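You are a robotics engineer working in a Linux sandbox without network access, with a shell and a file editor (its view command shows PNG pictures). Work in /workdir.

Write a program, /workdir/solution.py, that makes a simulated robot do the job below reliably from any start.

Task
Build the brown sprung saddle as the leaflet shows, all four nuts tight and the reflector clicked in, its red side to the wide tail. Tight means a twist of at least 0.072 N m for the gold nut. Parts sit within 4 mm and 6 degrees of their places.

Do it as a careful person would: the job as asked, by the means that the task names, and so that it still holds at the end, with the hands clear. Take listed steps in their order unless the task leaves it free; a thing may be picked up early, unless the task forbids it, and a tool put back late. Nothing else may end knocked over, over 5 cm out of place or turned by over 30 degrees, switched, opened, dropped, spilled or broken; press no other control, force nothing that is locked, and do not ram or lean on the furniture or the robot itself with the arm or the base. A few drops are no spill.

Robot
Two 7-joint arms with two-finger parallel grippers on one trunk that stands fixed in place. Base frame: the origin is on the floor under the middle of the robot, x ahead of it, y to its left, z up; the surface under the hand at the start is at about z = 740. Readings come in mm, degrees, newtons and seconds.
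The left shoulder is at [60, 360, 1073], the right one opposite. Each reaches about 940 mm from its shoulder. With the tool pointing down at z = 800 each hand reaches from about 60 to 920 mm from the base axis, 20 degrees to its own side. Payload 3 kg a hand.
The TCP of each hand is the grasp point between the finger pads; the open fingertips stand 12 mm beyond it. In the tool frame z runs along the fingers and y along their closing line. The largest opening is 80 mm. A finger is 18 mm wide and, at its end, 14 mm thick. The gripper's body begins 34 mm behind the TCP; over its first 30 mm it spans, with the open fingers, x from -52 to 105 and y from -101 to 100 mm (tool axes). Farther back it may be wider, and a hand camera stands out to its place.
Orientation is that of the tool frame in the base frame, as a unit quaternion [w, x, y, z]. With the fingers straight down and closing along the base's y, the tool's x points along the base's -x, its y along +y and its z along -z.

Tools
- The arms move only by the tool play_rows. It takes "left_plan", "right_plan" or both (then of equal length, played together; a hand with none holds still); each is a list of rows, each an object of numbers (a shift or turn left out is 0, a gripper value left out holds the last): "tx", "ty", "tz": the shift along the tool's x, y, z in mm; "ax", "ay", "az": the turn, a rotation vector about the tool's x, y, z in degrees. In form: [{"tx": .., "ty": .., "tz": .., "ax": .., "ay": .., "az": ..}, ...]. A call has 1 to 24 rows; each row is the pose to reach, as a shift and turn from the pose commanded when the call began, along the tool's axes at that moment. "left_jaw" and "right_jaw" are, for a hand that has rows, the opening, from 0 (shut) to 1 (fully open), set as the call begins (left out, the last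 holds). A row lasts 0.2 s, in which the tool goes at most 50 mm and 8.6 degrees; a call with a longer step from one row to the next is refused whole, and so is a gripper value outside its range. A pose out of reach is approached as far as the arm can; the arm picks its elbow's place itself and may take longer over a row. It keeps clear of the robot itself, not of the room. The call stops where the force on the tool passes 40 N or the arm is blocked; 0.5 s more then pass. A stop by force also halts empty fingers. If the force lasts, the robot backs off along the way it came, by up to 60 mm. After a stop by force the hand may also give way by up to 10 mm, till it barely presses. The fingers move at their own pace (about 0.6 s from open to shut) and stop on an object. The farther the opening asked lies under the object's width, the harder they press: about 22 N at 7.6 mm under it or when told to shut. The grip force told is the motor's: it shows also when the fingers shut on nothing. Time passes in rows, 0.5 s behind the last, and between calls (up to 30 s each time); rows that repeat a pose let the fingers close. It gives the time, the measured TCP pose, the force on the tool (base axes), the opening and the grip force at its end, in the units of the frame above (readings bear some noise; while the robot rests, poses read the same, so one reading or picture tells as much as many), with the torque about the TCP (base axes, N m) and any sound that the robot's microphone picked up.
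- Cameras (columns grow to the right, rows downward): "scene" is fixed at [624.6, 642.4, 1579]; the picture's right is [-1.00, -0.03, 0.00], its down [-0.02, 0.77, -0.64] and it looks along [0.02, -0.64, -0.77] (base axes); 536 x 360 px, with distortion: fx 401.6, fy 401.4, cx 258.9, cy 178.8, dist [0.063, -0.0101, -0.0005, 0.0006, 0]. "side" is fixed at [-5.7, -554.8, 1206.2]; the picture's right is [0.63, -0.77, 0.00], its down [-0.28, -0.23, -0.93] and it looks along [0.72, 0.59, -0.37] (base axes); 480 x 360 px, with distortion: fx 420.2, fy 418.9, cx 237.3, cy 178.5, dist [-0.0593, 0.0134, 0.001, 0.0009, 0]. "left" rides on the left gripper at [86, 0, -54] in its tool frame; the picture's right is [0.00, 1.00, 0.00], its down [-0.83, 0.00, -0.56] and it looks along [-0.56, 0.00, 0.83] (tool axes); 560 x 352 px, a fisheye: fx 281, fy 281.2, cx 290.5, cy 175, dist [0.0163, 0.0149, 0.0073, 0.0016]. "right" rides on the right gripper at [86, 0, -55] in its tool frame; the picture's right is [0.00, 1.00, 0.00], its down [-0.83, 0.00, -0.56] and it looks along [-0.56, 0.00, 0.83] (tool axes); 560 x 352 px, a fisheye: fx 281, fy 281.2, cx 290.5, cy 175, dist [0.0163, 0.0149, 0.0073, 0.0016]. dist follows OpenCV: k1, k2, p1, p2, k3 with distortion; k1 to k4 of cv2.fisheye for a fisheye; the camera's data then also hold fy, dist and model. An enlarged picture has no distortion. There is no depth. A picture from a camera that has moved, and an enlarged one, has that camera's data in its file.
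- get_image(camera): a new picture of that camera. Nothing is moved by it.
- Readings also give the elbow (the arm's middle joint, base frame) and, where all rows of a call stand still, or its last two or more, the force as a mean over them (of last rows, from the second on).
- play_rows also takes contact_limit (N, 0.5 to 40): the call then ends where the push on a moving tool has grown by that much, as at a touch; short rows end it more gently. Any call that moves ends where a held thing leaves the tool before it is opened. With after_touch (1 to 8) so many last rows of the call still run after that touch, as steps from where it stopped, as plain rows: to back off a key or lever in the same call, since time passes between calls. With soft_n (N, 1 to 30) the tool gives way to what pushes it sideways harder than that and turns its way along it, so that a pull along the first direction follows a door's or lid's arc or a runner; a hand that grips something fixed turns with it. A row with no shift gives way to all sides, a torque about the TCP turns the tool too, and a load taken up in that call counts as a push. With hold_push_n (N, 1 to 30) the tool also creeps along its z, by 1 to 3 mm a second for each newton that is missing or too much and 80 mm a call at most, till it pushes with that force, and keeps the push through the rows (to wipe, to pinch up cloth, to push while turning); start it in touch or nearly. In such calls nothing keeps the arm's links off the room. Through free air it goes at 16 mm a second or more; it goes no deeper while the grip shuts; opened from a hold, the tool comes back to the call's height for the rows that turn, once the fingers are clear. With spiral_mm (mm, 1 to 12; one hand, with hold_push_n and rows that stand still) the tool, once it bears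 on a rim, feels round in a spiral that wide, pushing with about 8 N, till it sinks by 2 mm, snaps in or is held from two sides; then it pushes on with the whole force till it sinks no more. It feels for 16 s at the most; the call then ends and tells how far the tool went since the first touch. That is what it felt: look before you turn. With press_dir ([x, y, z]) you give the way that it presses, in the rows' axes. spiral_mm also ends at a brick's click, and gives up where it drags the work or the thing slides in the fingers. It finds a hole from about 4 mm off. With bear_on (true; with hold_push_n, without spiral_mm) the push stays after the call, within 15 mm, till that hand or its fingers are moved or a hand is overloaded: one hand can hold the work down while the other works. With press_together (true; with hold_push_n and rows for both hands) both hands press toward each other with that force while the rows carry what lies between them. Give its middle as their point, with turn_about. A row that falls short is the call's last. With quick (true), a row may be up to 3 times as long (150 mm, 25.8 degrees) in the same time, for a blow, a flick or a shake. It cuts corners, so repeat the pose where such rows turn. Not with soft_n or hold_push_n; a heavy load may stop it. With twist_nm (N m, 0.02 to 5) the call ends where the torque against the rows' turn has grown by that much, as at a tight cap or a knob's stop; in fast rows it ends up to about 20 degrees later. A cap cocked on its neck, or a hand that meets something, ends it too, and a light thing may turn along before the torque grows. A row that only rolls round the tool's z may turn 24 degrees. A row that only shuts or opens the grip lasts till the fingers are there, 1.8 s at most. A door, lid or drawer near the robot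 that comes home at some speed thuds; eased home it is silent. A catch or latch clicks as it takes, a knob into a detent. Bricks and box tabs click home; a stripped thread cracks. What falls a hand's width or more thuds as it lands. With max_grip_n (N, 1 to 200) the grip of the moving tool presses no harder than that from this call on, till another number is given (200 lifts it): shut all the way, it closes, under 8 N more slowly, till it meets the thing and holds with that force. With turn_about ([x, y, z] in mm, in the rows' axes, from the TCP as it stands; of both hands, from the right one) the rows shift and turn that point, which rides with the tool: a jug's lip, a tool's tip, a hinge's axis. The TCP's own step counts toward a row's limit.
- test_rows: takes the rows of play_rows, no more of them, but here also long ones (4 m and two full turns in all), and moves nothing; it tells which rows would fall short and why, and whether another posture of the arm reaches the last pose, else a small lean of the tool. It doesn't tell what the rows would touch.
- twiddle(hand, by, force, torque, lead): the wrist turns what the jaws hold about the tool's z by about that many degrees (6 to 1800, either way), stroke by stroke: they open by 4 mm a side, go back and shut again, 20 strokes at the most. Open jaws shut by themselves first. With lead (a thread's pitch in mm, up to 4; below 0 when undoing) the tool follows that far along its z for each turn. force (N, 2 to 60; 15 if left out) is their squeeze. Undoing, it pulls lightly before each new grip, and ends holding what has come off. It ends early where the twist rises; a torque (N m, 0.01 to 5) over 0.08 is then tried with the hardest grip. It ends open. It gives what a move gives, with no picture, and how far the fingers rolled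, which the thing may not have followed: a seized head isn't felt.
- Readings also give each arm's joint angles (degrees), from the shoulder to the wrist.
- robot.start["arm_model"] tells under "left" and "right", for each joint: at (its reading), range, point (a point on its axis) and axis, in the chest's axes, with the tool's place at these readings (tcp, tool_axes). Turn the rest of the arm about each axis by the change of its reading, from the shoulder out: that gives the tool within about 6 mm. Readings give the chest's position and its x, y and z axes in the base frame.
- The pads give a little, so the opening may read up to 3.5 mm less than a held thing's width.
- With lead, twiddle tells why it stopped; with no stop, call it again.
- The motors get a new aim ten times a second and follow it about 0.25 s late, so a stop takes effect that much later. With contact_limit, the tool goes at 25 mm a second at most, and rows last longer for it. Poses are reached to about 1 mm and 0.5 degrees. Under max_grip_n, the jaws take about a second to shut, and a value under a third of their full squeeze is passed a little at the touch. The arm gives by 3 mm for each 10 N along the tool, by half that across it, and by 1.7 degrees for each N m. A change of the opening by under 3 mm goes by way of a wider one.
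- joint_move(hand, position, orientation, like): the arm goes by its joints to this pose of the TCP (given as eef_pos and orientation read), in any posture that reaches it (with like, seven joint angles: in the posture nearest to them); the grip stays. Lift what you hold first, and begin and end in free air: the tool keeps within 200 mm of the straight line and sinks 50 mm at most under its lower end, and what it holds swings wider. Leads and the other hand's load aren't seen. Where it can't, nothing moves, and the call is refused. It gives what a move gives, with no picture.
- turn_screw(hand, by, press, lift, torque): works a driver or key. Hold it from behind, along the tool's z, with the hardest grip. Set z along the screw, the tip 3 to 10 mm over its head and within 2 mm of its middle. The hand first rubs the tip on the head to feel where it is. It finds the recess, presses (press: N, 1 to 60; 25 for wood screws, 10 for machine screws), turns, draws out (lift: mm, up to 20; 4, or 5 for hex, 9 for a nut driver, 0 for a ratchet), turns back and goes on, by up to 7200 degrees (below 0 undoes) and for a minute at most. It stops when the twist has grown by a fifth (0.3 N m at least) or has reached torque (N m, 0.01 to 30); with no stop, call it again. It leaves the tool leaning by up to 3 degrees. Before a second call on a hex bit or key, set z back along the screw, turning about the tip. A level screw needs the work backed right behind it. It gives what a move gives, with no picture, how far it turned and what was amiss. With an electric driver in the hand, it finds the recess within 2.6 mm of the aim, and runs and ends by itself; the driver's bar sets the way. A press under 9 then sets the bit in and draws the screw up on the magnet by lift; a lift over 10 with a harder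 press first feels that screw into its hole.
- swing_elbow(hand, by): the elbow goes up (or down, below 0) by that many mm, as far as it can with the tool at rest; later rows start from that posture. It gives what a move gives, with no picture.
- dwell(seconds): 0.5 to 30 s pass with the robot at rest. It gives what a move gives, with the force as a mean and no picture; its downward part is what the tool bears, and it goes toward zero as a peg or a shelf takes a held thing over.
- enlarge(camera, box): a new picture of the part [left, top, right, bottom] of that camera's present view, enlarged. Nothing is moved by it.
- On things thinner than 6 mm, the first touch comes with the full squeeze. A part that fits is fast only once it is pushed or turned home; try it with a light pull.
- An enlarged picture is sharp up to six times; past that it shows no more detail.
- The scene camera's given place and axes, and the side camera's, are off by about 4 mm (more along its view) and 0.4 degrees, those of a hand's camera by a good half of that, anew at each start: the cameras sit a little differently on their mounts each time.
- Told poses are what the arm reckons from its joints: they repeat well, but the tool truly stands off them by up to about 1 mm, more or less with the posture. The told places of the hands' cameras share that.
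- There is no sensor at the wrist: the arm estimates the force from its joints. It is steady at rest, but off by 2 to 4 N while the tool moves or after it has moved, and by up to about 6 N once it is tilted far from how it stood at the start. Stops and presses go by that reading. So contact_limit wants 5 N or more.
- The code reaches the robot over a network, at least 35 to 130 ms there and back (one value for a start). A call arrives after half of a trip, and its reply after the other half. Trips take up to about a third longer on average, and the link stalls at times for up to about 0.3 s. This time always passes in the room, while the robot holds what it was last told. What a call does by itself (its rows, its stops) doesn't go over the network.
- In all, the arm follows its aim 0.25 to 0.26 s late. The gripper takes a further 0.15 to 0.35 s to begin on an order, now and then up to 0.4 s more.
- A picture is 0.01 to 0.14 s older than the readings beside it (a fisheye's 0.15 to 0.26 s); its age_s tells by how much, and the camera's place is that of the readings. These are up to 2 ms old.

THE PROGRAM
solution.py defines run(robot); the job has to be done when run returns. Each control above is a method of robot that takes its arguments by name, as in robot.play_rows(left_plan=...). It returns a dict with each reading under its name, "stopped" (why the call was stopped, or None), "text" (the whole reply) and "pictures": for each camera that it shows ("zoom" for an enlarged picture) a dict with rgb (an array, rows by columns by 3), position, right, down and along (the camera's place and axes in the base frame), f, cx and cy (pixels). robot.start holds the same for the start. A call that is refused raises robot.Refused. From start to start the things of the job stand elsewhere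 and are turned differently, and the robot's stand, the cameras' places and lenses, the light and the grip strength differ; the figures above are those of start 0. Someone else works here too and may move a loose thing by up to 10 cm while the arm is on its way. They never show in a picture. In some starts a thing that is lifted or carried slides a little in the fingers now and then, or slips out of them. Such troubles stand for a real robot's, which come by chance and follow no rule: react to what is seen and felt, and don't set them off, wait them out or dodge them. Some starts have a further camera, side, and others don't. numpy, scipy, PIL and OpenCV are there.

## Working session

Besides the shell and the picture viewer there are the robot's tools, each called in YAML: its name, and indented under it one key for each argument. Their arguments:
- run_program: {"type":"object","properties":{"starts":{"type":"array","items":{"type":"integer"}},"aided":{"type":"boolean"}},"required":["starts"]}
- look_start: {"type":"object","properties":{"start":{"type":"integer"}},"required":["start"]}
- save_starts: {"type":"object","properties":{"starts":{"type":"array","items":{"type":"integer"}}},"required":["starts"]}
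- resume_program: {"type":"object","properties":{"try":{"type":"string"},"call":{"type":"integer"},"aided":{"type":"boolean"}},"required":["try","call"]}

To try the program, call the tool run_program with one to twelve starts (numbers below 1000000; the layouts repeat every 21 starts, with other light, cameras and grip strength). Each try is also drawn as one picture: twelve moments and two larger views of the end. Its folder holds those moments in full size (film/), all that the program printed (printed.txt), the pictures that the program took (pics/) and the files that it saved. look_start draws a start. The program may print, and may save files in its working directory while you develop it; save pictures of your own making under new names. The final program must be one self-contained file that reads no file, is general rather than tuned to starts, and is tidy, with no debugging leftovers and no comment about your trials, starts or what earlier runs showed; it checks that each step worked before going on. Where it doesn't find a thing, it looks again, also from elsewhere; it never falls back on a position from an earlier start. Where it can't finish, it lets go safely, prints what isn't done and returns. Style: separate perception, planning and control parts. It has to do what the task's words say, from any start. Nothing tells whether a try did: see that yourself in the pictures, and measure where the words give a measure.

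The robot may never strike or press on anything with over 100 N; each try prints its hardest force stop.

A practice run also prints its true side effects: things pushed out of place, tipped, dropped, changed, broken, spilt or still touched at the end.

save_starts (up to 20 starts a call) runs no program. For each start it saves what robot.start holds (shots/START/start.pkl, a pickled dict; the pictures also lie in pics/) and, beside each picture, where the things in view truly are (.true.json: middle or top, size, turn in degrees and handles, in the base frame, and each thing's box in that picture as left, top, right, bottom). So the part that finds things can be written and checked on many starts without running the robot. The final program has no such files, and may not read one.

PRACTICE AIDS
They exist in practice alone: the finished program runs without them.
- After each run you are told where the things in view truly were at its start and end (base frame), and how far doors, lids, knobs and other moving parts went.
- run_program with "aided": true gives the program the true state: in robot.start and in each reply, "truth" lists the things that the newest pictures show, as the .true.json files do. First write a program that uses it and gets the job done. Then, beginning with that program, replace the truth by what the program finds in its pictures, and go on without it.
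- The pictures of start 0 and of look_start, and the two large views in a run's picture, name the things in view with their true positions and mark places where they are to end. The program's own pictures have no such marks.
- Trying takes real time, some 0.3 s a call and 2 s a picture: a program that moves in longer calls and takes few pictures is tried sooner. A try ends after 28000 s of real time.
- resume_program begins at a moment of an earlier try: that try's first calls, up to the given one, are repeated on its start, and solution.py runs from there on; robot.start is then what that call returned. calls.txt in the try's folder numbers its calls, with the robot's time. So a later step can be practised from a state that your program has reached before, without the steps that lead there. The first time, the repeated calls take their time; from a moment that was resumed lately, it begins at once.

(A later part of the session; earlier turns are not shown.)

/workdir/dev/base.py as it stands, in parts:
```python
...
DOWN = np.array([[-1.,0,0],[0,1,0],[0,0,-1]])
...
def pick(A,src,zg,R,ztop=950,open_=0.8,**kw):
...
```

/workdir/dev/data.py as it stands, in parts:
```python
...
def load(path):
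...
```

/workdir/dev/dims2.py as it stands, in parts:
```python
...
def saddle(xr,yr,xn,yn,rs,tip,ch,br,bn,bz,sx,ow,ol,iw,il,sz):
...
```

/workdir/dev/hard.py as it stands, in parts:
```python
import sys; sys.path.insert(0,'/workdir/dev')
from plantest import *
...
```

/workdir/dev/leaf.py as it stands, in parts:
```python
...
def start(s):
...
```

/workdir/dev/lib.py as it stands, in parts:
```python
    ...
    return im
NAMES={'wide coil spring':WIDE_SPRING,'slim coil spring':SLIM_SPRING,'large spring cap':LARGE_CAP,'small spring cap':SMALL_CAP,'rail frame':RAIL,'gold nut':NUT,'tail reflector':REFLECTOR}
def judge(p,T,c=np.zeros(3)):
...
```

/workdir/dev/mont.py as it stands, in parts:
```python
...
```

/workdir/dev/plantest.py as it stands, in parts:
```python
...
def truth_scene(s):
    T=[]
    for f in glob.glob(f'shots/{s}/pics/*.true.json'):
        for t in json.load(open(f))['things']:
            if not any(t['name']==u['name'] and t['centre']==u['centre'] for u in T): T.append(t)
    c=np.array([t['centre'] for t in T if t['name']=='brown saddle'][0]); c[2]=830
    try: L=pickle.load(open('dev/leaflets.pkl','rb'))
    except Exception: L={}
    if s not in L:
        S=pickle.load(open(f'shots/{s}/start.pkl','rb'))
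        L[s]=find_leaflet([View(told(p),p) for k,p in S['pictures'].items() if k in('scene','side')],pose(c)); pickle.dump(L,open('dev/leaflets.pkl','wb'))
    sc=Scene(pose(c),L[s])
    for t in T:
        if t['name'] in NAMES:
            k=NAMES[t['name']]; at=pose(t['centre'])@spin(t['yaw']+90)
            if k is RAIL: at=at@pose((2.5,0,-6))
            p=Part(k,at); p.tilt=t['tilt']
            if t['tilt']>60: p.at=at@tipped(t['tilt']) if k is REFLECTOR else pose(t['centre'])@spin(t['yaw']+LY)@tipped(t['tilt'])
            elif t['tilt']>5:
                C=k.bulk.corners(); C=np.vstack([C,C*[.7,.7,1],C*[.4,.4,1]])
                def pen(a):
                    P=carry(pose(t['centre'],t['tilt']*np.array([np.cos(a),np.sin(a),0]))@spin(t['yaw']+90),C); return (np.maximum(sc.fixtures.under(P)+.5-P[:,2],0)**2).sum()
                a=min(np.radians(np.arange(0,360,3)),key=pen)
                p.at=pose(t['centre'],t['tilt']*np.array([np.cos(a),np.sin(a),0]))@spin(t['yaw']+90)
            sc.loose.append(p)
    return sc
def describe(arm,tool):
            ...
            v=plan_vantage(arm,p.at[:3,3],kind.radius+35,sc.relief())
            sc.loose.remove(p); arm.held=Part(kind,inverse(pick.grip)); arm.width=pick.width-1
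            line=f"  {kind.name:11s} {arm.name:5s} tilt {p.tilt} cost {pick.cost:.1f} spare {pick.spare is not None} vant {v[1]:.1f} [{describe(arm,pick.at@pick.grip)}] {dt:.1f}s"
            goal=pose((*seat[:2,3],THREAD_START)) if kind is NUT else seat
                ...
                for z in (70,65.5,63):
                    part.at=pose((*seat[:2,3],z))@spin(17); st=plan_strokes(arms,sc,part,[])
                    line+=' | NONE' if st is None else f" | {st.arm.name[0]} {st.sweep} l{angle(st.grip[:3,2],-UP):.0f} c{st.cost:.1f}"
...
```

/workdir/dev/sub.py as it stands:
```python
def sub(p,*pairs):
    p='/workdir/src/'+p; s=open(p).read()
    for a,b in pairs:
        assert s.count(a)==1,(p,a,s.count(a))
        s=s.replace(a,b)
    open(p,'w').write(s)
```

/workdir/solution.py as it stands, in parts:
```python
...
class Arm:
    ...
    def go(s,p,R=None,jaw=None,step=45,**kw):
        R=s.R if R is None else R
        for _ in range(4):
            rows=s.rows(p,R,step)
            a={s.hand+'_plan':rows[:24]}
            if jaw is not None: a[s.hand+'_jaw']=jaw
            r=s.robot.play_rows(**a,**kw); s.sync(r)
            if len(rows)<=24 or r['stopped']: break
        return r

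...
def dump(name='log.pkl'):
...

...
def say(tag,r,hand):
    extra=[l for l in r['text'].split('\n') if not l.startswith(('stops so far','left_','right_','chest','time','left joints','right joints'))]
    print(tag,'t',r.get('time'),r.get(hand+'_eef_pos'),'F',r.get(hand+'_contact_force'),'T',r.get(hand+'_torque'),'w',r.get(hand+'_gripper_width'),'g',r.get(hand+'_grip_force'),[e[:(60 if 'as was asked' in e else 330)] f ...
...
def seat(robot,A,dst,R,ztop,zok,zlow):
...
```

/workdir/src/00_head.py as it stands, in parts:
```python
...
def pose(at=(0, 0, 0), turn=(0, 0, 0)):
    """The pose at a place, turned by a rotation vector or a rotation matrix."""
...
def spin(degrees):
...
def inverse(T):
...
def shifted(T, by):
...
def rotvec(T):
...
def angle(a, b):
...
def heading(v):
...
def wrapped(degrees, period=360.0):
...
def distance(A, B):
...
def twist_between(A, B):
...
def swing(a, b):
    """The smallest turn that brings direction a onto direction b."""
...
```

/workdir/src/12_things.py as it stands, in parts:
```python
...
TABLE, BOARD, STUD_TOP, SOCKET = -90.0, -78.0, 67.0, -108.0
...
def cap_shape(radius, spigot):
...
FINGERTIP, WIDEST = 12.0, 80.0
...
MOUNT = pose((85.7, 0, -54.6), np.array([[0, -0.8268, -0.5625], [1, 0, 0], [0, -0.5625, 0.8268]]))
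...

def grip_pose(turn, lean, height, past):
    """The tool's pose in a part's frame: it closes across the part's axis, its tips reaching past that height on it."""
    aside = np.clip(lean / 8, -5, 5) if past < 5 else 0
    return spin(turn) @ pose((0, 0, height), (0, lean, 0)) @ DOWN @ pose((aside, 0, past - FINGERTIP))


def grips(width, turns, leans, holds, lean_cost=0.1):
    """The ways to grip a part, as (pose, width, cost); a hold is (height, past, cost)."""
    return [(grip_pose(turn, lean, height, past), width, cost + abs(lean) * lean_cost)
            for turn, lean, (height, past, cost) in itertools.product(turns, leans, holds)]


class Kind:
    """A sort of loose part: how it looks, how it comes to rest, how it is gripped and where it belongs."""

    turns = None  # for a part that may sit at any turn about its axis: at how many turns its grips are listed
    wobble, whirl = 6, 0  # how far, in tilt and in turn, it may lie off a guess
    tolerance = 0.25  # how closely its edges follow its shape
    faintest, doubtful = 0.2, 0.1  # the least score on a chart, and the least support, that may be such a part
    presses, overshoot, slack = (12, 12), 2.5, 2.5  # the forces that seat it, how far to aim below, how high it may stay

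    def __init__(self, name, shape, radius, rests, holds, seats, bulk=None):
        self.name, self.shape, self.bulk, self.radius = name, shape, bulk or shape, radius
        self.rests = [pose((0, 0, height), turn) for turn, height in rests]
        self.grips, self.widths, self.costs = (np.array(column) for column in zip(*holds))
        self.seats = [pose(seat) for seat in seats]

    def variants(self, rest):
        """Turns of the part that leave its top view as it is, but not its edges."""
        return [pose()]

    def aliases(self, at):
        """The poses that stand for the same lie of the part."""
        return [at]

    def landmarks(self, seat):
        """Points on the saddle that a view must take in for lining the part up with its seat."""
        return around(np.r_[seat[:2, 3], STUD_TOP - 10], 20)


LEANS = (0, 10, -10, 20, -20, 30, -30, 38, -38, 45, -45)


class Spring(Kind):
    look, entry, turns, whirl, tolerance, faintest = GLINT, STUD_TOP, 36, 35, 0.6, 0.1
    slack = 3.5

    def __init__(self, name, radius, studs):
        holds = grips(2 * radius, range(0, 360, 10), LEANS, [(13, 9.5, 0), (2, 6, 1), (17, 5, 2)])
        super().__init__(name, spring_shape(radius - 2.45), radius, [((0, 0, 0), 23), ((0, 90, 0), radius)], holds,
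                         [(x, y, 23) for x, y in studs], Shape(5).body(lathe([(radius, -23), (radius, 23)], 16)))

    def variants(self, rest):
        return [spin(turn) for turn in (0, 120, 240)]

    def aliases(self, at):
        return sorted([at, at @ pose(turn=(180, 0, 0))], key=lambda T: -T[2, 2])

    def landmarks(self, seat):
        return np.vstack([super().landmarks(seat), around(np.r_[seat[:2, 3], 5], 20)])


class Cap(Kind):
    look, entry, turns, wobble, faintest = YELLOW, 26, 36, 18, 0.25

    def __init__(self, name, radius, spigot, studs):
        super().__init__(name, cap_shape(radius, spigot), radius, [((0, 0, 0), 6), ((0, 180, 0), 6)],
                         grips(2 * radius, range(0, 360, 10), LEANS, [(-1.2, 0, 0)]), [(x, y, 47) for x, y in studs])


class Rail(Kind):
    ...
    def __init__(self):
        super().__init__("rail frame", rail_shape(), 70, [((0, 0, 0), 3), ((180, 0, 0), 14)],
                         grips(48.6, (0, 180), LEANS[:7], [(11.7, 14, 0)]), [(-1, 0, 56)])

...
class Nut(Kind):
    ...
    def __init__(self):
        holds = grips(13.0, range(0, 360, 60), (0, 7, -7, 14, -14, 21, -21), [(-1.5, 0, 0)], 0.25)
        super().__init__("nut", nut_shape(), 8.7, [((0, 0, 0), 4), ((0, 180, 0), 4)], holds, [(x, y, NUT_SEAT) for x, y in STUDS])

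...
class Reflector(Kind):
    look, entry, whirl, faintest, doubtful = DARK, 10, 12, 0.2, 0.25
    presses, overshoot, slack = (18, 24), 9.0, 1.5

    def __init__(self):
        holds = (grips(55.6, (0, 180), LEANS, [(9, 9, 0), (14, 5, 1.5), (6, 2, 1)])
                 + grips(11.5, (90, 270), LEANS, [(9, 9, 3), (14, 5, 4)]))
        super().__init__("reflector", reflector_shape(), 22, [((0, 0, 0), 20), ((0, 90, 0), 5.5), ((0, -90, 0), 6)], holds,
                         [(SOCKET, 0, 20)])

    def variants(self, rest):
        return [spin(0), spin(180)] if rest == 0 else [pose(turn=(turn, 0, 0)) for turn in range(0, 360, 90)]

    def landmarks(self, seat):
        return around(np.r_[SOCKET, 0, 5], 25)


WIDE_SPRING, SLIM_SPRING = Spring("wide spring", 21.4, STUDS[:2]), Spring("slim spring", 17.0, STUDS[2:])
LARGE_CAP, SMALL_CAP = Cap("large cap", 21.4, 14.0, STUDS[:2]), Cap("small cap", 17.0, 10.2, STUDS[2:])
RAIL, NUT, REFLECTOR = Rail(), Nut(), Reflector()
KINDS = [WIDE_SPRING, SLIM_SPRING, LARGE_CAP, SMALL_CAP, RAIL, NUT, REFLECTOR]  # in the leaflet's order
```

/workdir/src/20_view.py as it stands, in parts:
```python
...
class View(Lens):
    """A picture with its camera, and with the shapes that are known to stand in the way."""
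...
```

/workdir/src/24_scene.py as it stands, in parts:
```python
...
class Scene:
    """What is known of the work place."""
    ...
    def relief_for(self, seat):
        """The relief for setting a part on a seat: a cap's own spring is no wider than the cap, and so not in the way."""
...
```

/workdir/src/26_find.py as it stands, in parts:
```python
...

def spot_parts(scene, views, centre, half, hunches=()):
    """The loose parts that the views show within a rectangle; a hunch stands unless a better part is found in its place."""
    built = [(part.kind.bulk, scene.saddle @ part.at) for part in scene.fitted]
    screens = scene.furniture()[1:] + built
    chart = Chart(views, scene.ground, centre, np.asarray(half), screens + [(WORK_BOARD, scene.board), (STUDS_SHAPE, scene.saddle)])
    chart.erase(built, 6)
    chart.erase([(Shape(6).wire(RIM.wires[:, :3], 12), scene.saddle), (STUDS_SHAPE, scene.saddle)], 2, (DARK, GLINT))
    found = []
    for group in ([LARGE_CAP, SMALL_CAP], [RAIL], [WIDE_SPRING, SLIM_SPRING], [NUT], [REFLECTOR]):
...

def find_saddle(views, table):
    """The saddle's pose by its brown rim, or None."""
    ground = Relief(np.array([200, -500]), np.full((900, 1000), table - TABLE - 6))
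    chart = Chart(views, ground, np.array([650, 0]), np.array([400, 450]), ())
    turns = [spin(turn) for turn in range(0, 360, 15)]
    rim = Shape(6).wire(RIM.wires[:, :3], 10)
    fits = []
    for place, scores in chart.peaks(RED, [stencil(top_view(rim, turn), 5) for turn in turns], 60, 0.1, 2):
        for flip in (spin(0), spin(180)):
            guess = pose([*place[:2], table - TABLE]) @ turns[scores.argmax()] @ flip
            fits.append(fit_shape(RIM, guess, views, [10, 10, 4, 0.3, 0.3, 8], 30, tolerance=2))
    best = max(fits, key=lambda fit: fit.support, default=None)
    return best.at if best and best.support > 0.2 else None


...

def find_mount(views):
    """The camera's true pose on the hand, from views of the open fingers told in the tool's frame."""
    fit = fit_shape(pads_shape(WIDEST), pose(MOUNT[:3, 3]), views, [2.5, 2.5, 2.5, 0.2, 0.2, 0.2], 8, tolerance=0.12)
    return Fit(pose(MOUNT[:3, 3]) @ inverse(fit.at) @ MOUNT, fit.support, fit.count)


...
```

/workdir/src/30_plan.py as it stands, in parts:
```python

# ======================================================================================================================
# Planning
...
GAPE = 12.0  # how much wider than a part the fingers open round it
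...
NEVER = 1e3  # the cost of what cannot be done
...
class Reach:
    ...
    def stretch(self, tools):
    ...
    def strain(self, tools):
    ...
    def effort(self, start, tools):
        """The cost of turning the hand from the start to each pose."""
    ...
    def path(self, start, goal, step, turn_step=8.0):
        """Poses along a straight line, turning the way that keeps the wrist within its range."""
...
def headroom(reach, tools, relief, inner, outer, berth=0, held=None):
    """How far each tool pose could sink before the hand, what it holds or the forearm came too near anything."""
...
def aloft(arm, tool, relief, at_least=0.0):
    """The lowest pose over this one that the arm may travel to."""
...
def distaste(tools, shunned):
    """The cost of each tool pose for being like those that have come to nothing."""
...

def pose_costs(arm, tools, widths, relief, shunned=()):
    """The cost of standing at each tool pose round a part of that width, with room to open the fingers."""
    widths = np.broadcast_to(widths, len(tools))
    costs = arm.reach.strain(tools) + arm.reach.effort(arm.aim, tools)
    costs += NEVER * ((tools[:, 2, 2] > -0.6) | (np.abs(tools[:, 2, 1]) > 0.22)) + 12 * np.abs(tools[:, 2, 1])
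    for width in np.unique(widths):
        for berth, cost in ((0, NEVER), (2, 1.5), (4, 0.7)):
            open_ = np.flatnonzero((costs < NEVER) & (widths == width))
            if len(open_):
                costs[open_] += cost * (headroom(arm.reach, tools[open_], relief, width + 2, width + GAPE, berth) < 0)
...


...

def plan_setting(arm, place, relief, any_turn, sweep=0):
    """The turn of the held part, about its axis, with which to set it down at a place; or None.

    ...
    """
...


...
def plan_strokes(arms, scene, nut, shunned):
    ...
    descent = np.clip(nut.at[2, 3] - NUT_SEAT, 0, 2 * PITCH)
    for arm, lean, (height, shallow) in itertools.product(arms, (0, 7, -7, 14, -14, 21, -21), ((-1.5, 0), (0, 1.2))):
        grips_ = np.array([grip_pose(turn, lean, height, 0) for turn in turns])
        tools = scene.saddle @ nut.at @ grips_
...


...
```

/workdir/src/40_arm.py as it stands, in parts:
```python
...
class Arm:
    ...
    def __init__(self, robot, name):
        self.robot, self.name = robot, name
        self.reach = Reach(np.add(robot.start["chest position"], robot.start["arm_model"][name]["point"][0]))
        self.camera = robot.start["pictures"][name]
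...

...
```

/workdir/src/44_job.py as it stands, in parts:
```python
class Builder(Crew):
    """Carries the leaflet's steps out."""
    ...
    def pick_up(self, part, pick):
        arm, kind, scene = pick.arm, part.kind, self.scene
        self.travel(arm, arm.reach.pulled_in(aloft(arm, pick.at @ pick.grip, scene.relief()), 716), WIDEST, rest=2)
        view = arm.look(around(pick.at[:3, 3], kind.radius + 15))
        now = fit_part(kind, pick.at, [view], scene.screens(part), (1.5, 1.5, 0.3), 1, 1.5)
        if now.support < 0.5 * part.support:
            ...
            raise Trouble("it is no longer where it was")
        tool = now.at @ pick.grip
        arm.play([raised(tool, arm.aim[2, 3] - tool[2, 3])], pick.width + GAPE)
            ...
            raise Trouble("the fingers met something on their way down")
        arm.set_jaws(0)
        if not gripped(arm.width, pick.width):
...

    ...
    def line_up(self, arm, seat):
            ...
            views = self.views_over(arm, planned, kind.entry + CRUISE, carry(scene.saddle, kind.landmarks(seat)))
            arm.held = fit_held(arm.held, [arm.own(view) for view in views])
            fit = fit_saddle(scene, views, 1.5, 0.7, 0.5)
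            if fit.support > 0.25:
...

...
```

```bash
cd /workdir; python3 - <<'E'
import sys; sys.path.insert(0,'/workdir/dev')
from sub import sub
sub('12_things.py',
('''def grip_pose(turn, lean, height, past):
    """The tool's pose in a part's frame: it closes across the part's axis, its tips reaching past that height on it."""
    aside = np.clip(lean / 8, -5, 5) if past < 5 else 0
    return spin(turn) @ pose((0, 0, height), (0, lean, 0)) @ DOWN @ pose((aside, 0, past - FINGERTIP))


def grips(width, turns, leans, holds, lean_cost=0.1):
    """The ways to grip a part, as (pose, width, cost); a hold is (height, past, cost)."""
    return [(grip_pose(turn, lean, height, past), width, cost + abs(lean) * lean_cost)
            for turn, lean, (height, past, cost) in itertools.product(turns, leans, holds)]
''','''def grip_pose(turn, lean, height, past=0.0, aside=0.0):
    """The tool's pose in a part's frame: it closes across the part's axis, its tips reaching past that height on it."""
    if past == 0:  # a leaning pad's low corner is kept from sinking far
        aside = np.clip(aside + lean / 8, -5, 5)
    return spin(turn) @ pose((0, 0, height), (0, lean, 0)) @ DOWN @ pose((aside, 0, past - FINGERTIP))


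def grips(width, turns, leans, holds, lean_cost=0.1):
    """The ways to grip a part, as (pose, width, cost); a hold is (height, past, aside, cost)."""
    holds = [(grip_pose(0, lean, *hold), cost + min(abs(lean), 45) * lean_cost)
             for lean, (*hold, cost) in itertools.product(leans, holds)]
    return [(spin(turn) @ grip, width, cost) for turn in turns for grip, cost in holds]


def both_ways(*angles):
    return (0, *angles, *(-a for a in angles))
'''),
('''    presses, overshoot, slack = (12, 12), 2.5, 2.5''','''    skews = ()  # turns of the hand against a grip that the closing fingers take out by turning the part
    steepest = 0.28  # how far from level the fingers may close on it, as a sine
    stands = (0,)  # in which of its rests it may be put down for a new grip
    presses, overshoot, slack = (12, 12), 2.5, 2.5'''),
('''LEANS = (0, 10, -10, 20, -20, 30, -30, 38, -38, 45, -45)


class Spring''','''class Spring'''),
('''    slack = 3.5
''','''    skews, stands, slack = [(roll, 0, 0) for roll in both_ways(8, 15)[1:]], (0, 1), 3.5
'''),
('''grips(2 * radius, range(0, 360, 10), LEANS, [(13, 9.5, 0), (2, 6, 1), (17, 5, 2)])''',
'''grips(2 * radius, range(0, 360, 10), both_ways(10, 20, 30, 38, 45, 52, 64, 77, 90),
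                      [(13, 9.5, 0, 0), (2, 6, 0, 1), (16, 6, 0, 2)])'''),
('''YELLOW, 26, 36, 18, 0.25
''','''YELLOW, 26, 36, 18, 0.25
    steepest = 0.45
'''),
('''        super().__init__(name, cap_shape(radius, spigot), radius, [((0, 0, 0), 6), ((0, 180, 0), 6)],
                         grips(2 * radius, range(0, 360, 10), LEANS, [(-1.2, 0, 0)]), [(x, y, 47) for x, y in studs])
''','''        holds = [(height, 0, aside, cost + abs(aside) / 4) for height, cost in ((-1.2, 0), (1, 1.5)) for aside in both_ways(4)]
        super().__init__(name, cap_shape(radius, spigot), radius, [((0, 0, 0), 6), ((0, 180, 0), 6)],
                         grips(2 * radius, range(0, 360, 10), both_ways(7, 14, 21, 28, 35, 42), holds),
                         [(x, y, 47) for x, y in studs])
'''),
('grips(48.6, (0, 180), LEANS[:7], [(11.7, 14, 0)])','grips(48.6, (0, 180), both_ways(10, 20, 30), [(11.7, 14, 0, 0), (11.7, 8, 0, 1)])'),
('(0, 7, -7, 14, -14, 21, -21), [(-1.5, 0, 0)], 0.25)','both_ways(7, 14, 21), [(-1.5, 0, 0, 0)], 0.25)'),
('''    presses, overshoot, slack = (18, 24), 9.0, 1.5
''','''    skews, stands = [(roll, 0, yaw) for roll in both_ways(8, 15) for yaw in both_ways(14)][1:], (0, 1)
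    presses, overshoot, slack = (18, 24), 9.0, 1.5
'''),
('''        holds = (grips(55.6, (0, 180), LEANS, [(9, 9, 0), (14, 5, 1.5), (6, 2, 1)])
                 + grips(11.5, (90, 270), LEANS, [(9, 9, 3), (14, 5, 4)]))
''','''        leans = both_ways(10, 20, 30, 38, 45, 52)
        holds = (grips(55.6, (0, 180), leans, [(9, 9, 0, 0), (13, 5, 0, 1.5), (13, 3, 4, 3), (13, 3, -4, 3), (9, 0, 0, 1)])
                 + grips(55.6, (0, 180), both_ways(64, 77, 90, 103, 116, 128)[1:], [(6, 2.5, 0, 0), (6, 0, 0, 1)])
                 + grips(11.5, (90, 270), leans, [(9, 9, 0, 3), (14, 5, 0, 4)]))
'''),
('''        self.seats = [pose(seat) for seat in seats]
''','''        self.seats = [pose(seat) for seat in seats]
'''))
s=open('/workdir/src/30_plan.py').read()
a=s.index('def pose_costs('); b=s.index('def plan_setting(')
s=s[:a]+'''def pose_costs(arm, tools, widths, relief, shunned=(), steepest=0.22):
    """The cost of standing at each tool pose round a part of that width, with room to open the fingers."""
    widths = np.broadcast_to(widths, len(tools))
    costs = arm.reach.strain(tools) + arm.reach.effort(arm.aim, tools) + distaste(tools, shunned)
    costs += NEVER * ((tools[:, 2, 2] > -0.6) | (np.abs(tools[:, 2, 1]) > steepest)) + 12 * np.abs(tools[:, 2, 1])
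    for width in np.unique(widths):
        left = np.flatnonzero((costs < NEVER) & (widths == width))
        for berth, cost in ((0, NEVER), (2, 2.2), (4, 0.7)):
            if len(left):
                tight = headroom(arm.reach, tools[left], relief, width + 2, width + GAPE, berth) < 0
                costs[left[tight]] += cost
                left = left[~tight]
    return costs


def setting_costs(arm, kind, place, relief):
    """For each grip of a kind, the cost of setting the part down at a place with it, or of taking it up there."""
    costs = pose_costs(arm, place @ kind.grips, kind.widths, relief)
    return np.tile(costs.reshape(kind.turns, -1).min(0), kind.turns) if kind.turns else costs


class Pick:
    """A way to pick a part up, for its seat or else for a spare place on the board."""

    def __init__(self, arm, at, tool, grip, width, cost, spare):
        self.arm, self.at, self.tool, self.grip, self.width, self.cost, self.spare = arm, at, tool, grip, width, cost, spare


def spare_places(scene, kind, relief, most=4):
    """Poses in which a part of this kind can rest on free places of the board, the roomiest first."""
    level = scene.board[2, 3] + BOARD
    room = cv2.distanceTransform((np.abs(relief.heights - level) < 3).astype(np.uint8), cv2.DIST_L2, 3)
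    places = []
    for _ in range(most):
        i, j = np.unravel_index(room.argmax(), room.shape)
        if room[i, j] > kind.radius + 12:
            places += [pose([*(relief.corner + (i, j)), level]) @ spin(turn) @ kind.rests[rest] for rest in kind.stands
                       for turn in range(0, 360, 360 if kind.turns and rest == 0 else 30)]
        cv2.circle(room, (int(j), int(i)), 90, 0, -1)
    return places


def takings(arms, part, relief, shunned, skews):
    """The arm, the part's pose, the tool's poses and their costs, for each way of going for a part."""
    kind, found = part.kind, []
    for arm, at, skew in itertools.product(arms, kind.aliases(part.at), skews):
        tools = at @ kind.grips @ pose((0, 0, 6), skew) @ pose((0, 0, -6))
        costs = pose_costs(arm, tools, kind.widths + np.linalg.norm(skew) / 4, relief, shunned, kind.steepest)
        if costs.min() < NEVER:
            found.append((arm, at, tools, costs + kind.costs + 1.5 * arm.parked + np.linalg.norm(skew) / 4))
    return found


def plan_pick(arms, scene, part, seat, shunned):
    """The cheapest way to pick the part up so that it can go on to its seat, at once or after a new grip; or None."""
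    kind, relief, round_seat = part.kind, scene.relief(part), scene.relief_for(seat)
    ways = takings(arms, part, relief, shunned, [(0, 0, 0)])
    if min((costs.min() for *_, costs in ways), default=NEVER) > 6:
        ways += takings(arms, part, relief, shunned, kind.skews)
    if not ways:
        return None

    def cheapest(onward, spare):
        picks = [Pick(arm, at, tools[k], kind.grips[k], kind.widths[k], total[k], spare) for arm, at, tools, costs in ways
                 for total in [costs + onward[arm]] for k in [total.argmin()]]
        return min(picks, key=lambda pick: pick.cost)

    seating = {arm: setting_costs(arm, kind, scene.saddle @ seat, round_seat) + kind.costs for arm in arms}
    best = cheapest(seating, None)
    for spare in spare_places(scene, kind, relief) if best.cost > 9 else ():
        there = {arm: setting_costs(arm, kind, spare, relief) for arm in arms}
        second = min((there[arm] + kind.costs + seating[arm]).min() for arm in arms)
        if second < NEVER or distance(spare, part.at) > 60:
            best = min(best, cheapest({arm: there[arm] + min(second, 40) + 3 for arm in arms}, spare), key=lambda pick: pick.cost)
    return best if best.cost < NEVER else None


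'''+s[b:]
open('/workdir/src/30_plan.py','w').write(s)
sub('30_plan.py',('grip_pose(turn, lean, height, 0) for','grip_pose(turn, lean, height) for'),('(0, 7, -7, 14, -14, 21, -21), ((-1.5','both_ways(7, 14, 21), ((-1.5'))
sub('44_job.py',('aloft(arm, pick.at @ pick.grip, scene','aloft(arm, pick.tool, scene'),('tool = now.at @ pick.grip','tool = shifted(pick.tool, (now.at - pick.at)[:3, 3])'))
s=open('/workdir/dev/plantest.py').read()
s=s.replace("pick.at@pick.grip","pick.tool").replace("""            sc.loose.remove(p); arm.held""","""            for again in range(3):
                if pick.spare is None: break
                print(f"  STAGE {kind.name} {arm.name} tilt {p.tilt} cost {pick.cost:.1f} [{describe(arm,pick.tool)}] skew {twist_between(pick.tool,pick.at@pick.grip):.0f} to {(pick.spare[:3,3]-sc.saddle[:3,3]).round()} axis {pick.spare[:3,2].round(1)} {dt:.1f}s")
                p.at=pick.spare; pick=plan_pick(arms,sc,p,seat,[]); arm=pick.arm
            sc.loose.remove(p); arm.held""").replace("spare {pick.spare is not None}","skew {twist_between(pick.tool,pick.at@pick.grip):.0f}")
open('/workdir/dev/plantest.py','w').write(s)
E
(python3 dev/plantest.py 0 1 2 3 4 5 6 7 8 9 > /tmp/p1.txt 2>&1 & python3 dev/plantest.py 10 11 12 13 14 15 16 17 18 19 > /tmp/p2.txt 2>&1; wait); cat /tmp/p1.txt /tmp/p2.txt | awk '/==/ || /NONE/ || /STAGE/ || /rror/ {print; next} {for(i=1;i<=NF;i++) if($i=="cost" && $(i+1)>6) print}'
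```

```text
== layout 0 [690.   0.] 14
  large cap   left  tilt 15 cost 6.4 skew 0 vant 2.4 [lean 10 turn -84 str 503] 1.1s set [lean 21 turn 0 str 561]
  small cap   right tilt 20 cost 8.6 skew 0 vant 3.9 [lean 15 turn -3 str 691] 0.7s set [lean 35 turn -20 str 601]
== layout 1 [ 640. -100.] 14
  STAGE reflector right tilt 90 cost 48.6 [lean 13 turn -13 str 674] skew 0 to [-97. 222. -72.] axis [1. 0. 0.] 1.2s
  STAGE reflector right tilt 90 cost 47.5 [lean 0 turn 0 str 607] skew 0 to [  97. -297.  -72.] axis [1. 0. 0.] 1.2s
  STAGE reflector right tilt 90 cost 47.5 [lean 0 turn -0 str 604] skew 0 to [-97. 222. -72.] axis [1. 0. 0.] 1.2s
  reflector   right tilt 90 cost 47.5 skew 0 vant 2.8 [lean 0 turn 0 str 607] 1.2s set NONE
== layout 2 [690. -50.] 14
  STAGE large cap right tilt 15 cost 9.9 [lean 27 turn 119 str 694] skew 0 to [ -98. -298.  -72.] axis [0. 0. 1.] 2.3s
  NONE reflector [(array([198.,  81., -70.]), 0)]
== layout 3 [690. -50.] 14
  small cap   right tilt 15 cost 8.2 skew 0 vant 2.6 [lean 16 turn 45 str 503] 0.8s set [lean 28 turn -20 str 588]
== layout 4 [ 690. -100.] 14
  STAGE reflector right tilt 0 cost 8.2 [lean 10 turn -9 str 694] skew 0 to [-97. 222. -58.] axis [0. 0. 1.] 1.5s
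== layout 5 [540.  50.] 14
== layout 6 [590. -50.] 14
== layout 7 [ 740. -100.] 14
== layout 8 [ 640. -100.] 14
  NONE small cap [(array([172., -22., -81.]), 20)]
== layout 9 [690. -50.] 14
  small cap   right tilt 35 cost 9.8 skew 0 vant 2.8 [lean 8 turn 22 str 690] 1.4s set [lean 35 turn -20 str 576]
== layout 10 [690.   0.] 14
  NONE large cap [(array([184.,  87., -84.]), 0)]
  small cap   right tilt 20 cost 7.2 skew 0 vant 3.4 [lean 15 turn -1 str 680] 0.7s set [lean 35 turn -20 str 601]
== layout 11 [740.   0.] 14
  slim spring right tilt 0 cost 6.4 skew 0 vant 4.6 [lean 30 turn 4 str 452] 0.4s set [lean 30 turn 40 str 633]
  nut         right tilt 0 cost 13.1 skew 0 vant 2.1 [lean 14 turn 60 str 599] 0.1s set [lean 14 turn 50 str 703] | r 60 l21 c9.8 | r 60 l21 c11.0 | r 60 l21 c11.0
  nut         right tilt 0 cost 7.1 skew 0 vant 2.3 [lean 7 turn 94 str 676] 0.1s set [lean 7 turn 30 str 695] | r 60 l14 c8.2 | r 60 l7 c8.5 | r 60 l7 c8.4
  reflector   right tilt 0 cost 11.2 skew 8 vant 3.4 [lean 13 turn 174 str 712] 1.0s set [lean 10 turn 0 str 620]
== layout 12 [590.   0.] 14
== layout 13 [640.  50.] 14
  slim spring right tilt 0 cost 6.3 skew 0 vant 4.7 [lean 30 turn -0 str 470] 0.4s set [lean 30 turn 40 str 566]
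  STAGE reflector right tilt 0 cost 7.3 [lean 0 turn 63 str 415] skew 0 to [  97. -297.  -58.] axis [0. 0. 1.] 1.6s
== layout 14 [690.  50.] 14
  nut         right tilt 0 cost 8.9 skew 0 vant 2.1 [lean 7 turn 60 str 578] 0.2s set [lean 7 turn 50 str 707] | l 60 l0 c6.3 | l 60 l0 c6.3 | l 60 l0 c6.3
== layout 15 [690.   0.] 14
  slim spring right tilt 0 cost 15.2 skew 8 vant 5.8 [lean 21 turn 164 str 703] 1.6s set [lean 20 turn 140 str 683]
  slim spring right tilt 90 cost 13.2 skew 0 vant 5.1 [lean 38 turn 187 str 659] 1.5s set [lean 52 turn 100 str 652]
  small cap   right tilt 35 cost 7.5 skew 0 vant 2.4 [lean 21 turn 88 str 706] 0.6s set [lean 14 turn -0 str 630]
== layout 16 [ 540. -100.] 14
== layout 17 [ 690. -100.] 14
  slim spring right tilt 90 cost 13.3 skew 0 vant 4.8 [lean 38 turn 182 str 656] 1.7s set [lean 52 turn 100 str 636]
== layout 18 [590.  50.] 14
== layout 19 [540. 100.] 14
  small cap   left  tilt 0 cost 7.6 skew 0 vant 4.4 [lean 35 turn -67 str 646] 1.6s set [lean 35 turn -0 str 648]
```

```bash
cd /workdir; ls runs/013_start5 runs/013_start5/pics | head -40; grep -n "image\|enlarge" runs/013_start5/calls.txt | tail -22; ls runs/007_start1/pics | head -20; grep -n "image\|enlarge" runs/007_start1/calls.txt | head; du -sh runs; df -h /workdir | tail -1
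```

```text
runs/013_start5:
calls.txt
film
film.png
log.pkl
pics
printed.txt
solution.py

runs/013_start5/pics:
248_right.json
248_right.png
254_right.json
254_right.png
256_right.json
256_right.png
259_right.json
259_right.png
262_right.json
262_right.png
265_right.json
265_right.png
268_right.json
268_right.png
271_right.json
271_right.png
274_right.json
274_right.png
277_right.json
277_right.png
281_right.json
281_right.png
284_zoom.json
284_zoom.png
286_zoom.json
286_zoom.png
296_right.json
296_right.png
298_zoom.json
298_zoom.png
230:230 401.2 s get_image
233:233 403.1 s get_image
236:236 405.1 s get_image
239:239 408.0 s get_image
242:242 413.9 s enlarge
244:244 415.9 s enlarge
253:253 428.5 s get_image
255:255 429.5 s enlarge
257:257 430.7 s enlarge
259:259 431.7 s get_image
261:261 433.1 s get_image
263:263 435.0 s get_image
265:265 436.8 s get_image
266:266 436.8 s enlarge
268:268 438.4 s get_image
271:271 441.5 s get_image
279:279 455.6 s get_image
284:284 462.6 s get_image
287:287 467.4 s get_image
290:290 472.7 s get_image
293:293 477.3 s get_image
296:296 482.4 s get_image
000_left.json
000_left.png
000_right.json
000_right.png
000_scene.json
000_scene.png
000_side.json
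000_side.png
003_left.json
003_left.png
004_zoom.json
004_zoom.png
005_zoom.json
005_zoom.png
007_left.json
007_left.png
008_zoom.json
008_zoom.png
011_zoom.json
011_zoom.png
3:3 2.8 s get_image
4:4 2.8 s enlarge
5:5 2.9 s enlarge
7:7 4.7 s get_image
8:8 4.8 s enlarge
10:10 7.4 s enlarge
12:12 9.2 s enlarge
13:13 9.2 s enlarge
16:16 12.5 s get_image
18:18 14.2 s enlarge
285M	runs
/dev/vda        252G  1.8G   80G   3% /
```

```bash
cd /workdir; python3 - <<'E'
import sys; sys.path.insert(0,'/workdir/dev')
from sub import sub
sub('12_things.py',('''        holds = (grips(55.6, (0, 180), leans, [(9, 9, 0, 0), (13, 5, 0, 1.5), (13, 3, 4, 3), (13, 3, -4, 3), (9, 0, 0, 1)])
                 + grips(55.6, (0, 180), both_ways(64, 77, 90, 103, 116, 128)[1:], [(6, 2.5, 0, 0), (6, 0, 0, 1)])
''','''        shallow = [(height, past, aside, cost) for height, past, cost in ((8, 1, 1.5), (13, 3, 3)) for aside in (5, -5)]
        holds = (grips(55.6, (0, 180), leans, [(9, 9, 0, 0), (13, 5, 0, 1.5)] + shallow)
                 + grips(55.6, (0, 180), both_ways(64, 77, 90, 103, 116, 128)[1:], [(6, 2.5, 0, 0)] + shallow[:2])
'''))
E
cat > dev/frozen.py <<'E'
PICS={}
def _shapes():
    d={n:globals()[n] for n in ('SHELL','RIM','STUDS_SHAPE','WORK_BOARD','LEAFLET')}
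    for k in KINDS: d[k.name+'.shape']=k.shape; d[k.name+'.bulk']=k.bulk
    return d
_HANDS={}
def freeze(o):
    if isinstance(o,(list,tuple)): return type(o)(freeze(x) for x in o)
    if isinstance(o,dict): return {k:freeze(v) for k,v in o.items()}
    if isinstance(o,Kind): return {'@':'kind','name':o.name}
    if isinstance(o,Shape):
        for n,s in _shapes().items():
            if s is o: return {'@':'shape','name':n}
        return {'@':'hand','opening':_HANDS.get(id(o),80)}
    if isinstance(o,View):
        p=o.picture
        if '#' not in p:
            p['#']=len(PICS); PICS[p['#']]=dict(p,rgb=cv2.imencode('.jpg',p['rgb'],[cv2.IMWRITE_JPEG_QUALITY,96,cv2.IMWRITE_JPEG_SAMPLING_FACTOR,0x111111])[1])
        return {'@':'view','frame':o.frame,'pic':p['#'],'screens':freeze(o.screens)}
    if isinstance(o,Scene): return {'@':'scene',**freeze({k:getattr(o,k) for k in('board','saddle','leaflet','loose','fitted')})}
    if isinstance(o,Arm): return {'@':'arm',**freeze({k:v for k,v in vars(o).items() if k not in('robot','camera')})}
    if type(o).__name__ in('Part','Fit','Pick','Strokes','Reach','Drag'): return {'@':'obj','cls':type(o).__name__,**freeze(vars(o))}
    if isinstance(o,Relief): return None
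    return o
def thaw(o,pics=None):
    if isinstance(o,(list,tuple)): return type(o)(thaw(x,pics) for x in o)
    if not isinstance(o,dict): return o
    t=o.get('@'); d={k:thaw(v,pics) for k,v in o.items() if k!='@'}
    if t is None: return d
    if t=='kind': return [k for k in KINDS if k.name==d['name']][0]
    if t=='shape': return _shapes()[d['name']]
    if t=='hand': return hand_shape(d['opening'])
    if t=='view':
        p=pics[d['pic']]
        if p['rgb'].ndim<3: p['rgb']=cv2.imdecode(p['rgb'],1)
        return View(d['frame'],p,d['screens'])
    if t=='scene':
        s=Scene(d['board'],d['leaflet']); vars(s).update(d); return s
    x=object.__new__(Arm if t=='arm' else globals()[d.pop('cls')]); vars(x).update(d); return x
E
cat > dev/post.py <<'E'
import pickle,time,sys,traceback,base64,zlib
np.set_printoptions(precision=1,suppress=True,linewidth=200)
DEV=dict(calls=0,t=0.,truth=[],log=[],moves=[],text=[],depth=0,checks={})
NAMES={'wide coil spring':WIDE_SPRING,'slim coil spring':SLIM_SPRING,'large spring cap':LARGE_CAP,'small spring cap':SMALL_CAP,'rail frame':RAIL,'gold nut':NUT,'tail reflector':REFLECTOR}
def note(*a): DEV['text'].append(f"[{DEV['calls']} {DEV['t']:.0f}s] "+' '.join(map(str,a)))
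_print=print
def print(*a): note('PRINT',*a); _print(f"[{DEV['calls']}]",*a)
_hs=hand_shape
def hand_shape(o):
    s=_hs(o); _HANDS[id(s)]=o; return s
class Spy:
    def __init__(s,r): s._r=r; s.start=r.start; s.Refused=r.Refused
    def __getattr__(s,name):
        def call(**kw):
            r=getattr(s._r,name)(**kw)
            DEV['calls']+=1; DEV['t']=r.get('time',DEV['t'])
            if r.get('truth') and name in('enlarge','get_image'): DEV['truth']=r['truth']
            extra=[l for l in r['text'].split('\n') if not l.startswith(('stops so far','left_','right_','chest','time'))] if name=='play_rows' else []
            if r.get('stopped') or extra: note('    reply',[e[:150] for e in extra],r.get('stopped') if r.get('stopped') not in extra else '',{k:v for k,v in kw.items() if 'plan' not in k})
            DEV['moves'].append((DEV['calls'],name,{k:(v[-1],len(v)) if 'plan' in k else v for k,v in kw.items()},{k:v for k,v in r.items() if k not in('pictures','text','truth')}))
            return r
        return call
def vs_truth(kind,at):
    T=[t for t in DEV['truth'] if NAMES.get(t['name']) is kind]
    if not T: return ''
    c=at[:3,3]+(at[:3,:3]@[-2.5,0,6] if kind is RAIL else 0); t=min(T,key=lambda t:np.linalg.norm(c-t['centre']))
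    y=f" dyaw {wrapped(heading(at[:3,0])-t['yaw']-90,60 if kind is NUT else 360):.0f}" if kind in(RAIL,NUT,REFLECTOR) else ''
    return f" err {c-t['centre']} truetilt {t['tilt']}{y}"
def show(p,T=np.eye(4)): return f"{p.kind.name} {(T@p.at)[:3,3]} tilt {angle((T@p.at)[:3,2],UP):.0f} sup {p.support:.2f}{vs_truth(p.kind,T@p.at)}"
def tool_text(arm,T): return f"{arm.name} lean {angle(T[:3,2],-UP):.0f} turn {sum(arm.reach.turn(T)):.0f} str {arm.reach.stretch(T):.0f}"
def spy(name,say):
    f=globals()[name]
    def g(*a,**k):
        if DEV['depth']: return f(*a,**k)
        args=freeze(a); DEV['depth']+=1; t0=time.process_time()
        try: r=f(*a,**k)
        finally: DEV['depth']-=1
        DEV['log'].append(dict(f=name,by=sys._getframe(1).f_code.co_name,call=DEV['calls'],args=args,out=freeze(r),truth=DEV['truth']))
        note(f"#{len(DEV['log'])-1} {name}/{DEV['log'][-1]['by']} {time.process_time()-t0:.0f}s",say(r,*a)); return r
    globals()[name]=g
def saddle_text(r,sc,*a):
    t=[t for t in DEV['truth'] if t['name']=='brown saddle']
    return f"moved {(r.at-sc.saddle)[:3,3]} {rotvec(r.at@inverse(sc.saddle))[2]:.1f} sup {r.support:.2f} n {r.count}"+(f" err {r.at[:3,3]-t[0]['centre']-[0,0,5]} yaw {rotvec(r.at)[2]:.1f}/{t[0]['yaw']+90}" if t else '')
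spy('find_saddle',lambda r,*a:None if r is None else f"{r[:3,3]} {rotvec(r)}")
spy('find_leaflet',lambda r,*a:None if r is None else f"{r[:3,3]} {rotvec(r)}")
spy('find_mount',lambda r,*a:f"{(r.at-MOUNT)[:3,3]} sup {r.support:.2f}")
spy('spot_parts',lambda r,*a:''.join('\n        '+show(p) for p in r))
spy('fit_part',lambda r,k,g,*a:show(r)+f" moved {(r.at-g)[:3,3]}")
spy('fit_saddle',saddle_text)
spy('fit_held',lambda r,h,*a:f"moved {(r.at-h.at)[:3,3]} axis {rotvec(swing(h.at[:3,2],r.at[:3,2]))} "+show(r,DEV['arm'].at))
spy('plan_pick',lambda r,arms,sc,p,*a:f"{p.at[:3,3]} "+('NONE' if r is None else f"cost {r.cost:.1f} {tool_text(r.arm,r.tool)} griplean {angle(r.grip[:3,2],-UP):.0f} skew {twist_between(r.tool,r.at@r.grip):.0f} spare {r.spare is not None}"))
spy('plan_strokes',lambda r,arms,sc,n,*a:f"nut z {n.at[2,3]:.2f} "+('NONE' if r is None else f"sweep {r.sweep} cost {r.cost:.1f} {tool_text(r.arm,sc.saddle@n.at@r.grip)}"))
if 'plan_drag' in globals(): spy('plan_drag',lambda r,*a:'NONE' if r is None else f"{tool_text(r.arm,r.start)} by {(r.end-r.start)[:3,3]} cost {r.cost:.1f}")
def after(cls,name,say):
    f=getattr(cls,name)
    def g(self,*a,**k):
        r=f(self,*a,**k); s=say(r,self,*a)
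        if s: note('  ',s)
        return r
    setattr(cls,name,g)
_look=Arm.look
def look(self,*a,**k):
    DEV['arm']=self; aim=self.aim; v=_look(self,*a,**k); tool=v.frame@inverse(self.mount)
    DEV['moves'].append((DEV['calls'],'look',self.name,dict(aim=aim,tool=tool,at=self.at))); return v
Arm.look=look
def last(arm,key): return [m for m in DEV['moves'] if m[1]=='play_rows'][-1][3][arm.name+'_'+key]
after(Arm,'ease',lambda r,s,goal,*a:f"ease {r} short {(s.at-goal)[:3,3]} F {last(s,'contact_force')} w {s.width}")
after(Arm,'set_jaws',lambda r,s,o:f"jaws {s.width} grip {last(s,'grip_force')} F {last(s,'contact_force')} off {(s.at-s.aim)[:3,3]}" if o==0 else '')
after(Arm,'screw',lambda r,s,ax,by,step,*a:f"screw {by} step {step} got {r:.0f} T {last(s,'torque')[2]} F {last(s,'contact_force')} w {s.width} off {(s.at-s.aim)[:3,3]}" if by>0 or r!=by else '')
_install=Builder.install
def install(self,kind,seat):
    DEV['checks'][DEV['calls']]=freeze(dict(scene=self.scene,arms=self.arms,shunned=self.shunned,surveys=self.surveys))
    note('=========',kind.name,seat[:3,3])
    if STOP_AT is not None and KINDS.index(kind)>=STOP_AT: return False
    return _install(self,kind,seat)
Builder.install=install
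STOP_AT=None; RESUME=None; EXTRA=None
_find=Builder.find_work
def find_work(self):
    if RESUME is None: return _find(self)
    S=thaw(pickle.loads(zlib.decompress(base64.b64decode(RESUME))))
    for arm,old in zip(self.arms,S.pop('arms')): vars(arm).update(vars(old))
    vars(self).update(S)
    if EXTRA: EXTRA(self)
Builder.find_work=find_work
_run=run
def run(robot):
    if RESUME is not None:
        DEV['calls']=RESUME_CALL
        pics={n:robot.get_image(camera=n)['pictures'][n] for n in('left','right')}; DEV['calls']+=2
        robot.start['pictures']=pics; robot.start['arm_model']={n:{'point':[[60,y,0]]} for n,y in(('left',360),('right',-360))}
        robot.start.setdefault('chest position',[0,0,1073.])
    try: _run(Spy(robot))
    except Exception: note(traceback.format_exc()); _print(traceback.format_exc()[-700:])
    finally:
        open('dev.txt','w').write('\n'.join(DEV['text'])+'\n')
        pickle.dump(dict(log=DEV['log'],moves=DEV['moves'],pics=PICS,checks=DEV['checks']),open('log.pkl','wb'))
        _print('calls',DEV['calls'],'time',DEV['t'])
E
cat > dev/build.py <<'E'
"""build.py [dev] [stop=N] [resume=RUNDIR:CALL] [extra=FILE]"""
import sys,glob,pickle,base64,zlib
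opt=dict((a.split('=')+[''])[:2] for a in sys.argv[1:])
s=''.join(open(f).read() for f in sorted(glob.glob('/workdir/src/*.py')))
if opt:
    s+='\n\n'+open('/workdir/dev/frozen.py').read()+open('/workdir/dev/post.py').read()
    if 'stop' in opt: s+=f"STOP_AT={opt['stop']}\n"
    if 'resume' in opt:
        d,c=opt['resume'].split(':'); S=pickle.load(open(d+'/log.pkl','rb'))['checks'][int(c)]
        s+=f"RESUME={base64.b64encode(zlib.compress(pickle.dumps(S)))!r}\nRESUME_CALL={c}\n"
    if 'extra' in opt: s+=open(opt['extra']).read()
compile(s,'solution.py','exec')
open('/workdir/solution.py','w').write(s); print(len(s.split('\n')),'lines')
E
cat >> dev/lib.py <<'E'
import pickle
exec(open('/workdir/dev/frozen.py').read())
class Run:
    def __init__(s,d):
        d=glob.glob(f'/workdir/runs/{d}*')[0] if not os.path.isdir(d) else d
        vars(s).update(pickle.load(open(d+'/log.pkl','rb')))
    def __getitem__(s,k): return thaw(s.log[k],s.pics)
E
python3 dev/plantest.py 1 | grep refl; python3 dev/build.py dev stop=3; python3 -m pyflakes solution.py 2>/dev/null | head
```

```text
  STAGE reflector right tilt 90 cost 21.1 [lean 13 turn -13 str 676] skew 0 to [ -98. -298.  -72.] axis [1. 0. 0.] 2.0s
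  reflector   right tilt 90 cost 12.0 skew 0 vant 2.8 [lean 45 turn -0 str 587] 2.0s set [lean 45 turn 0 str 351]
1935 lines
```

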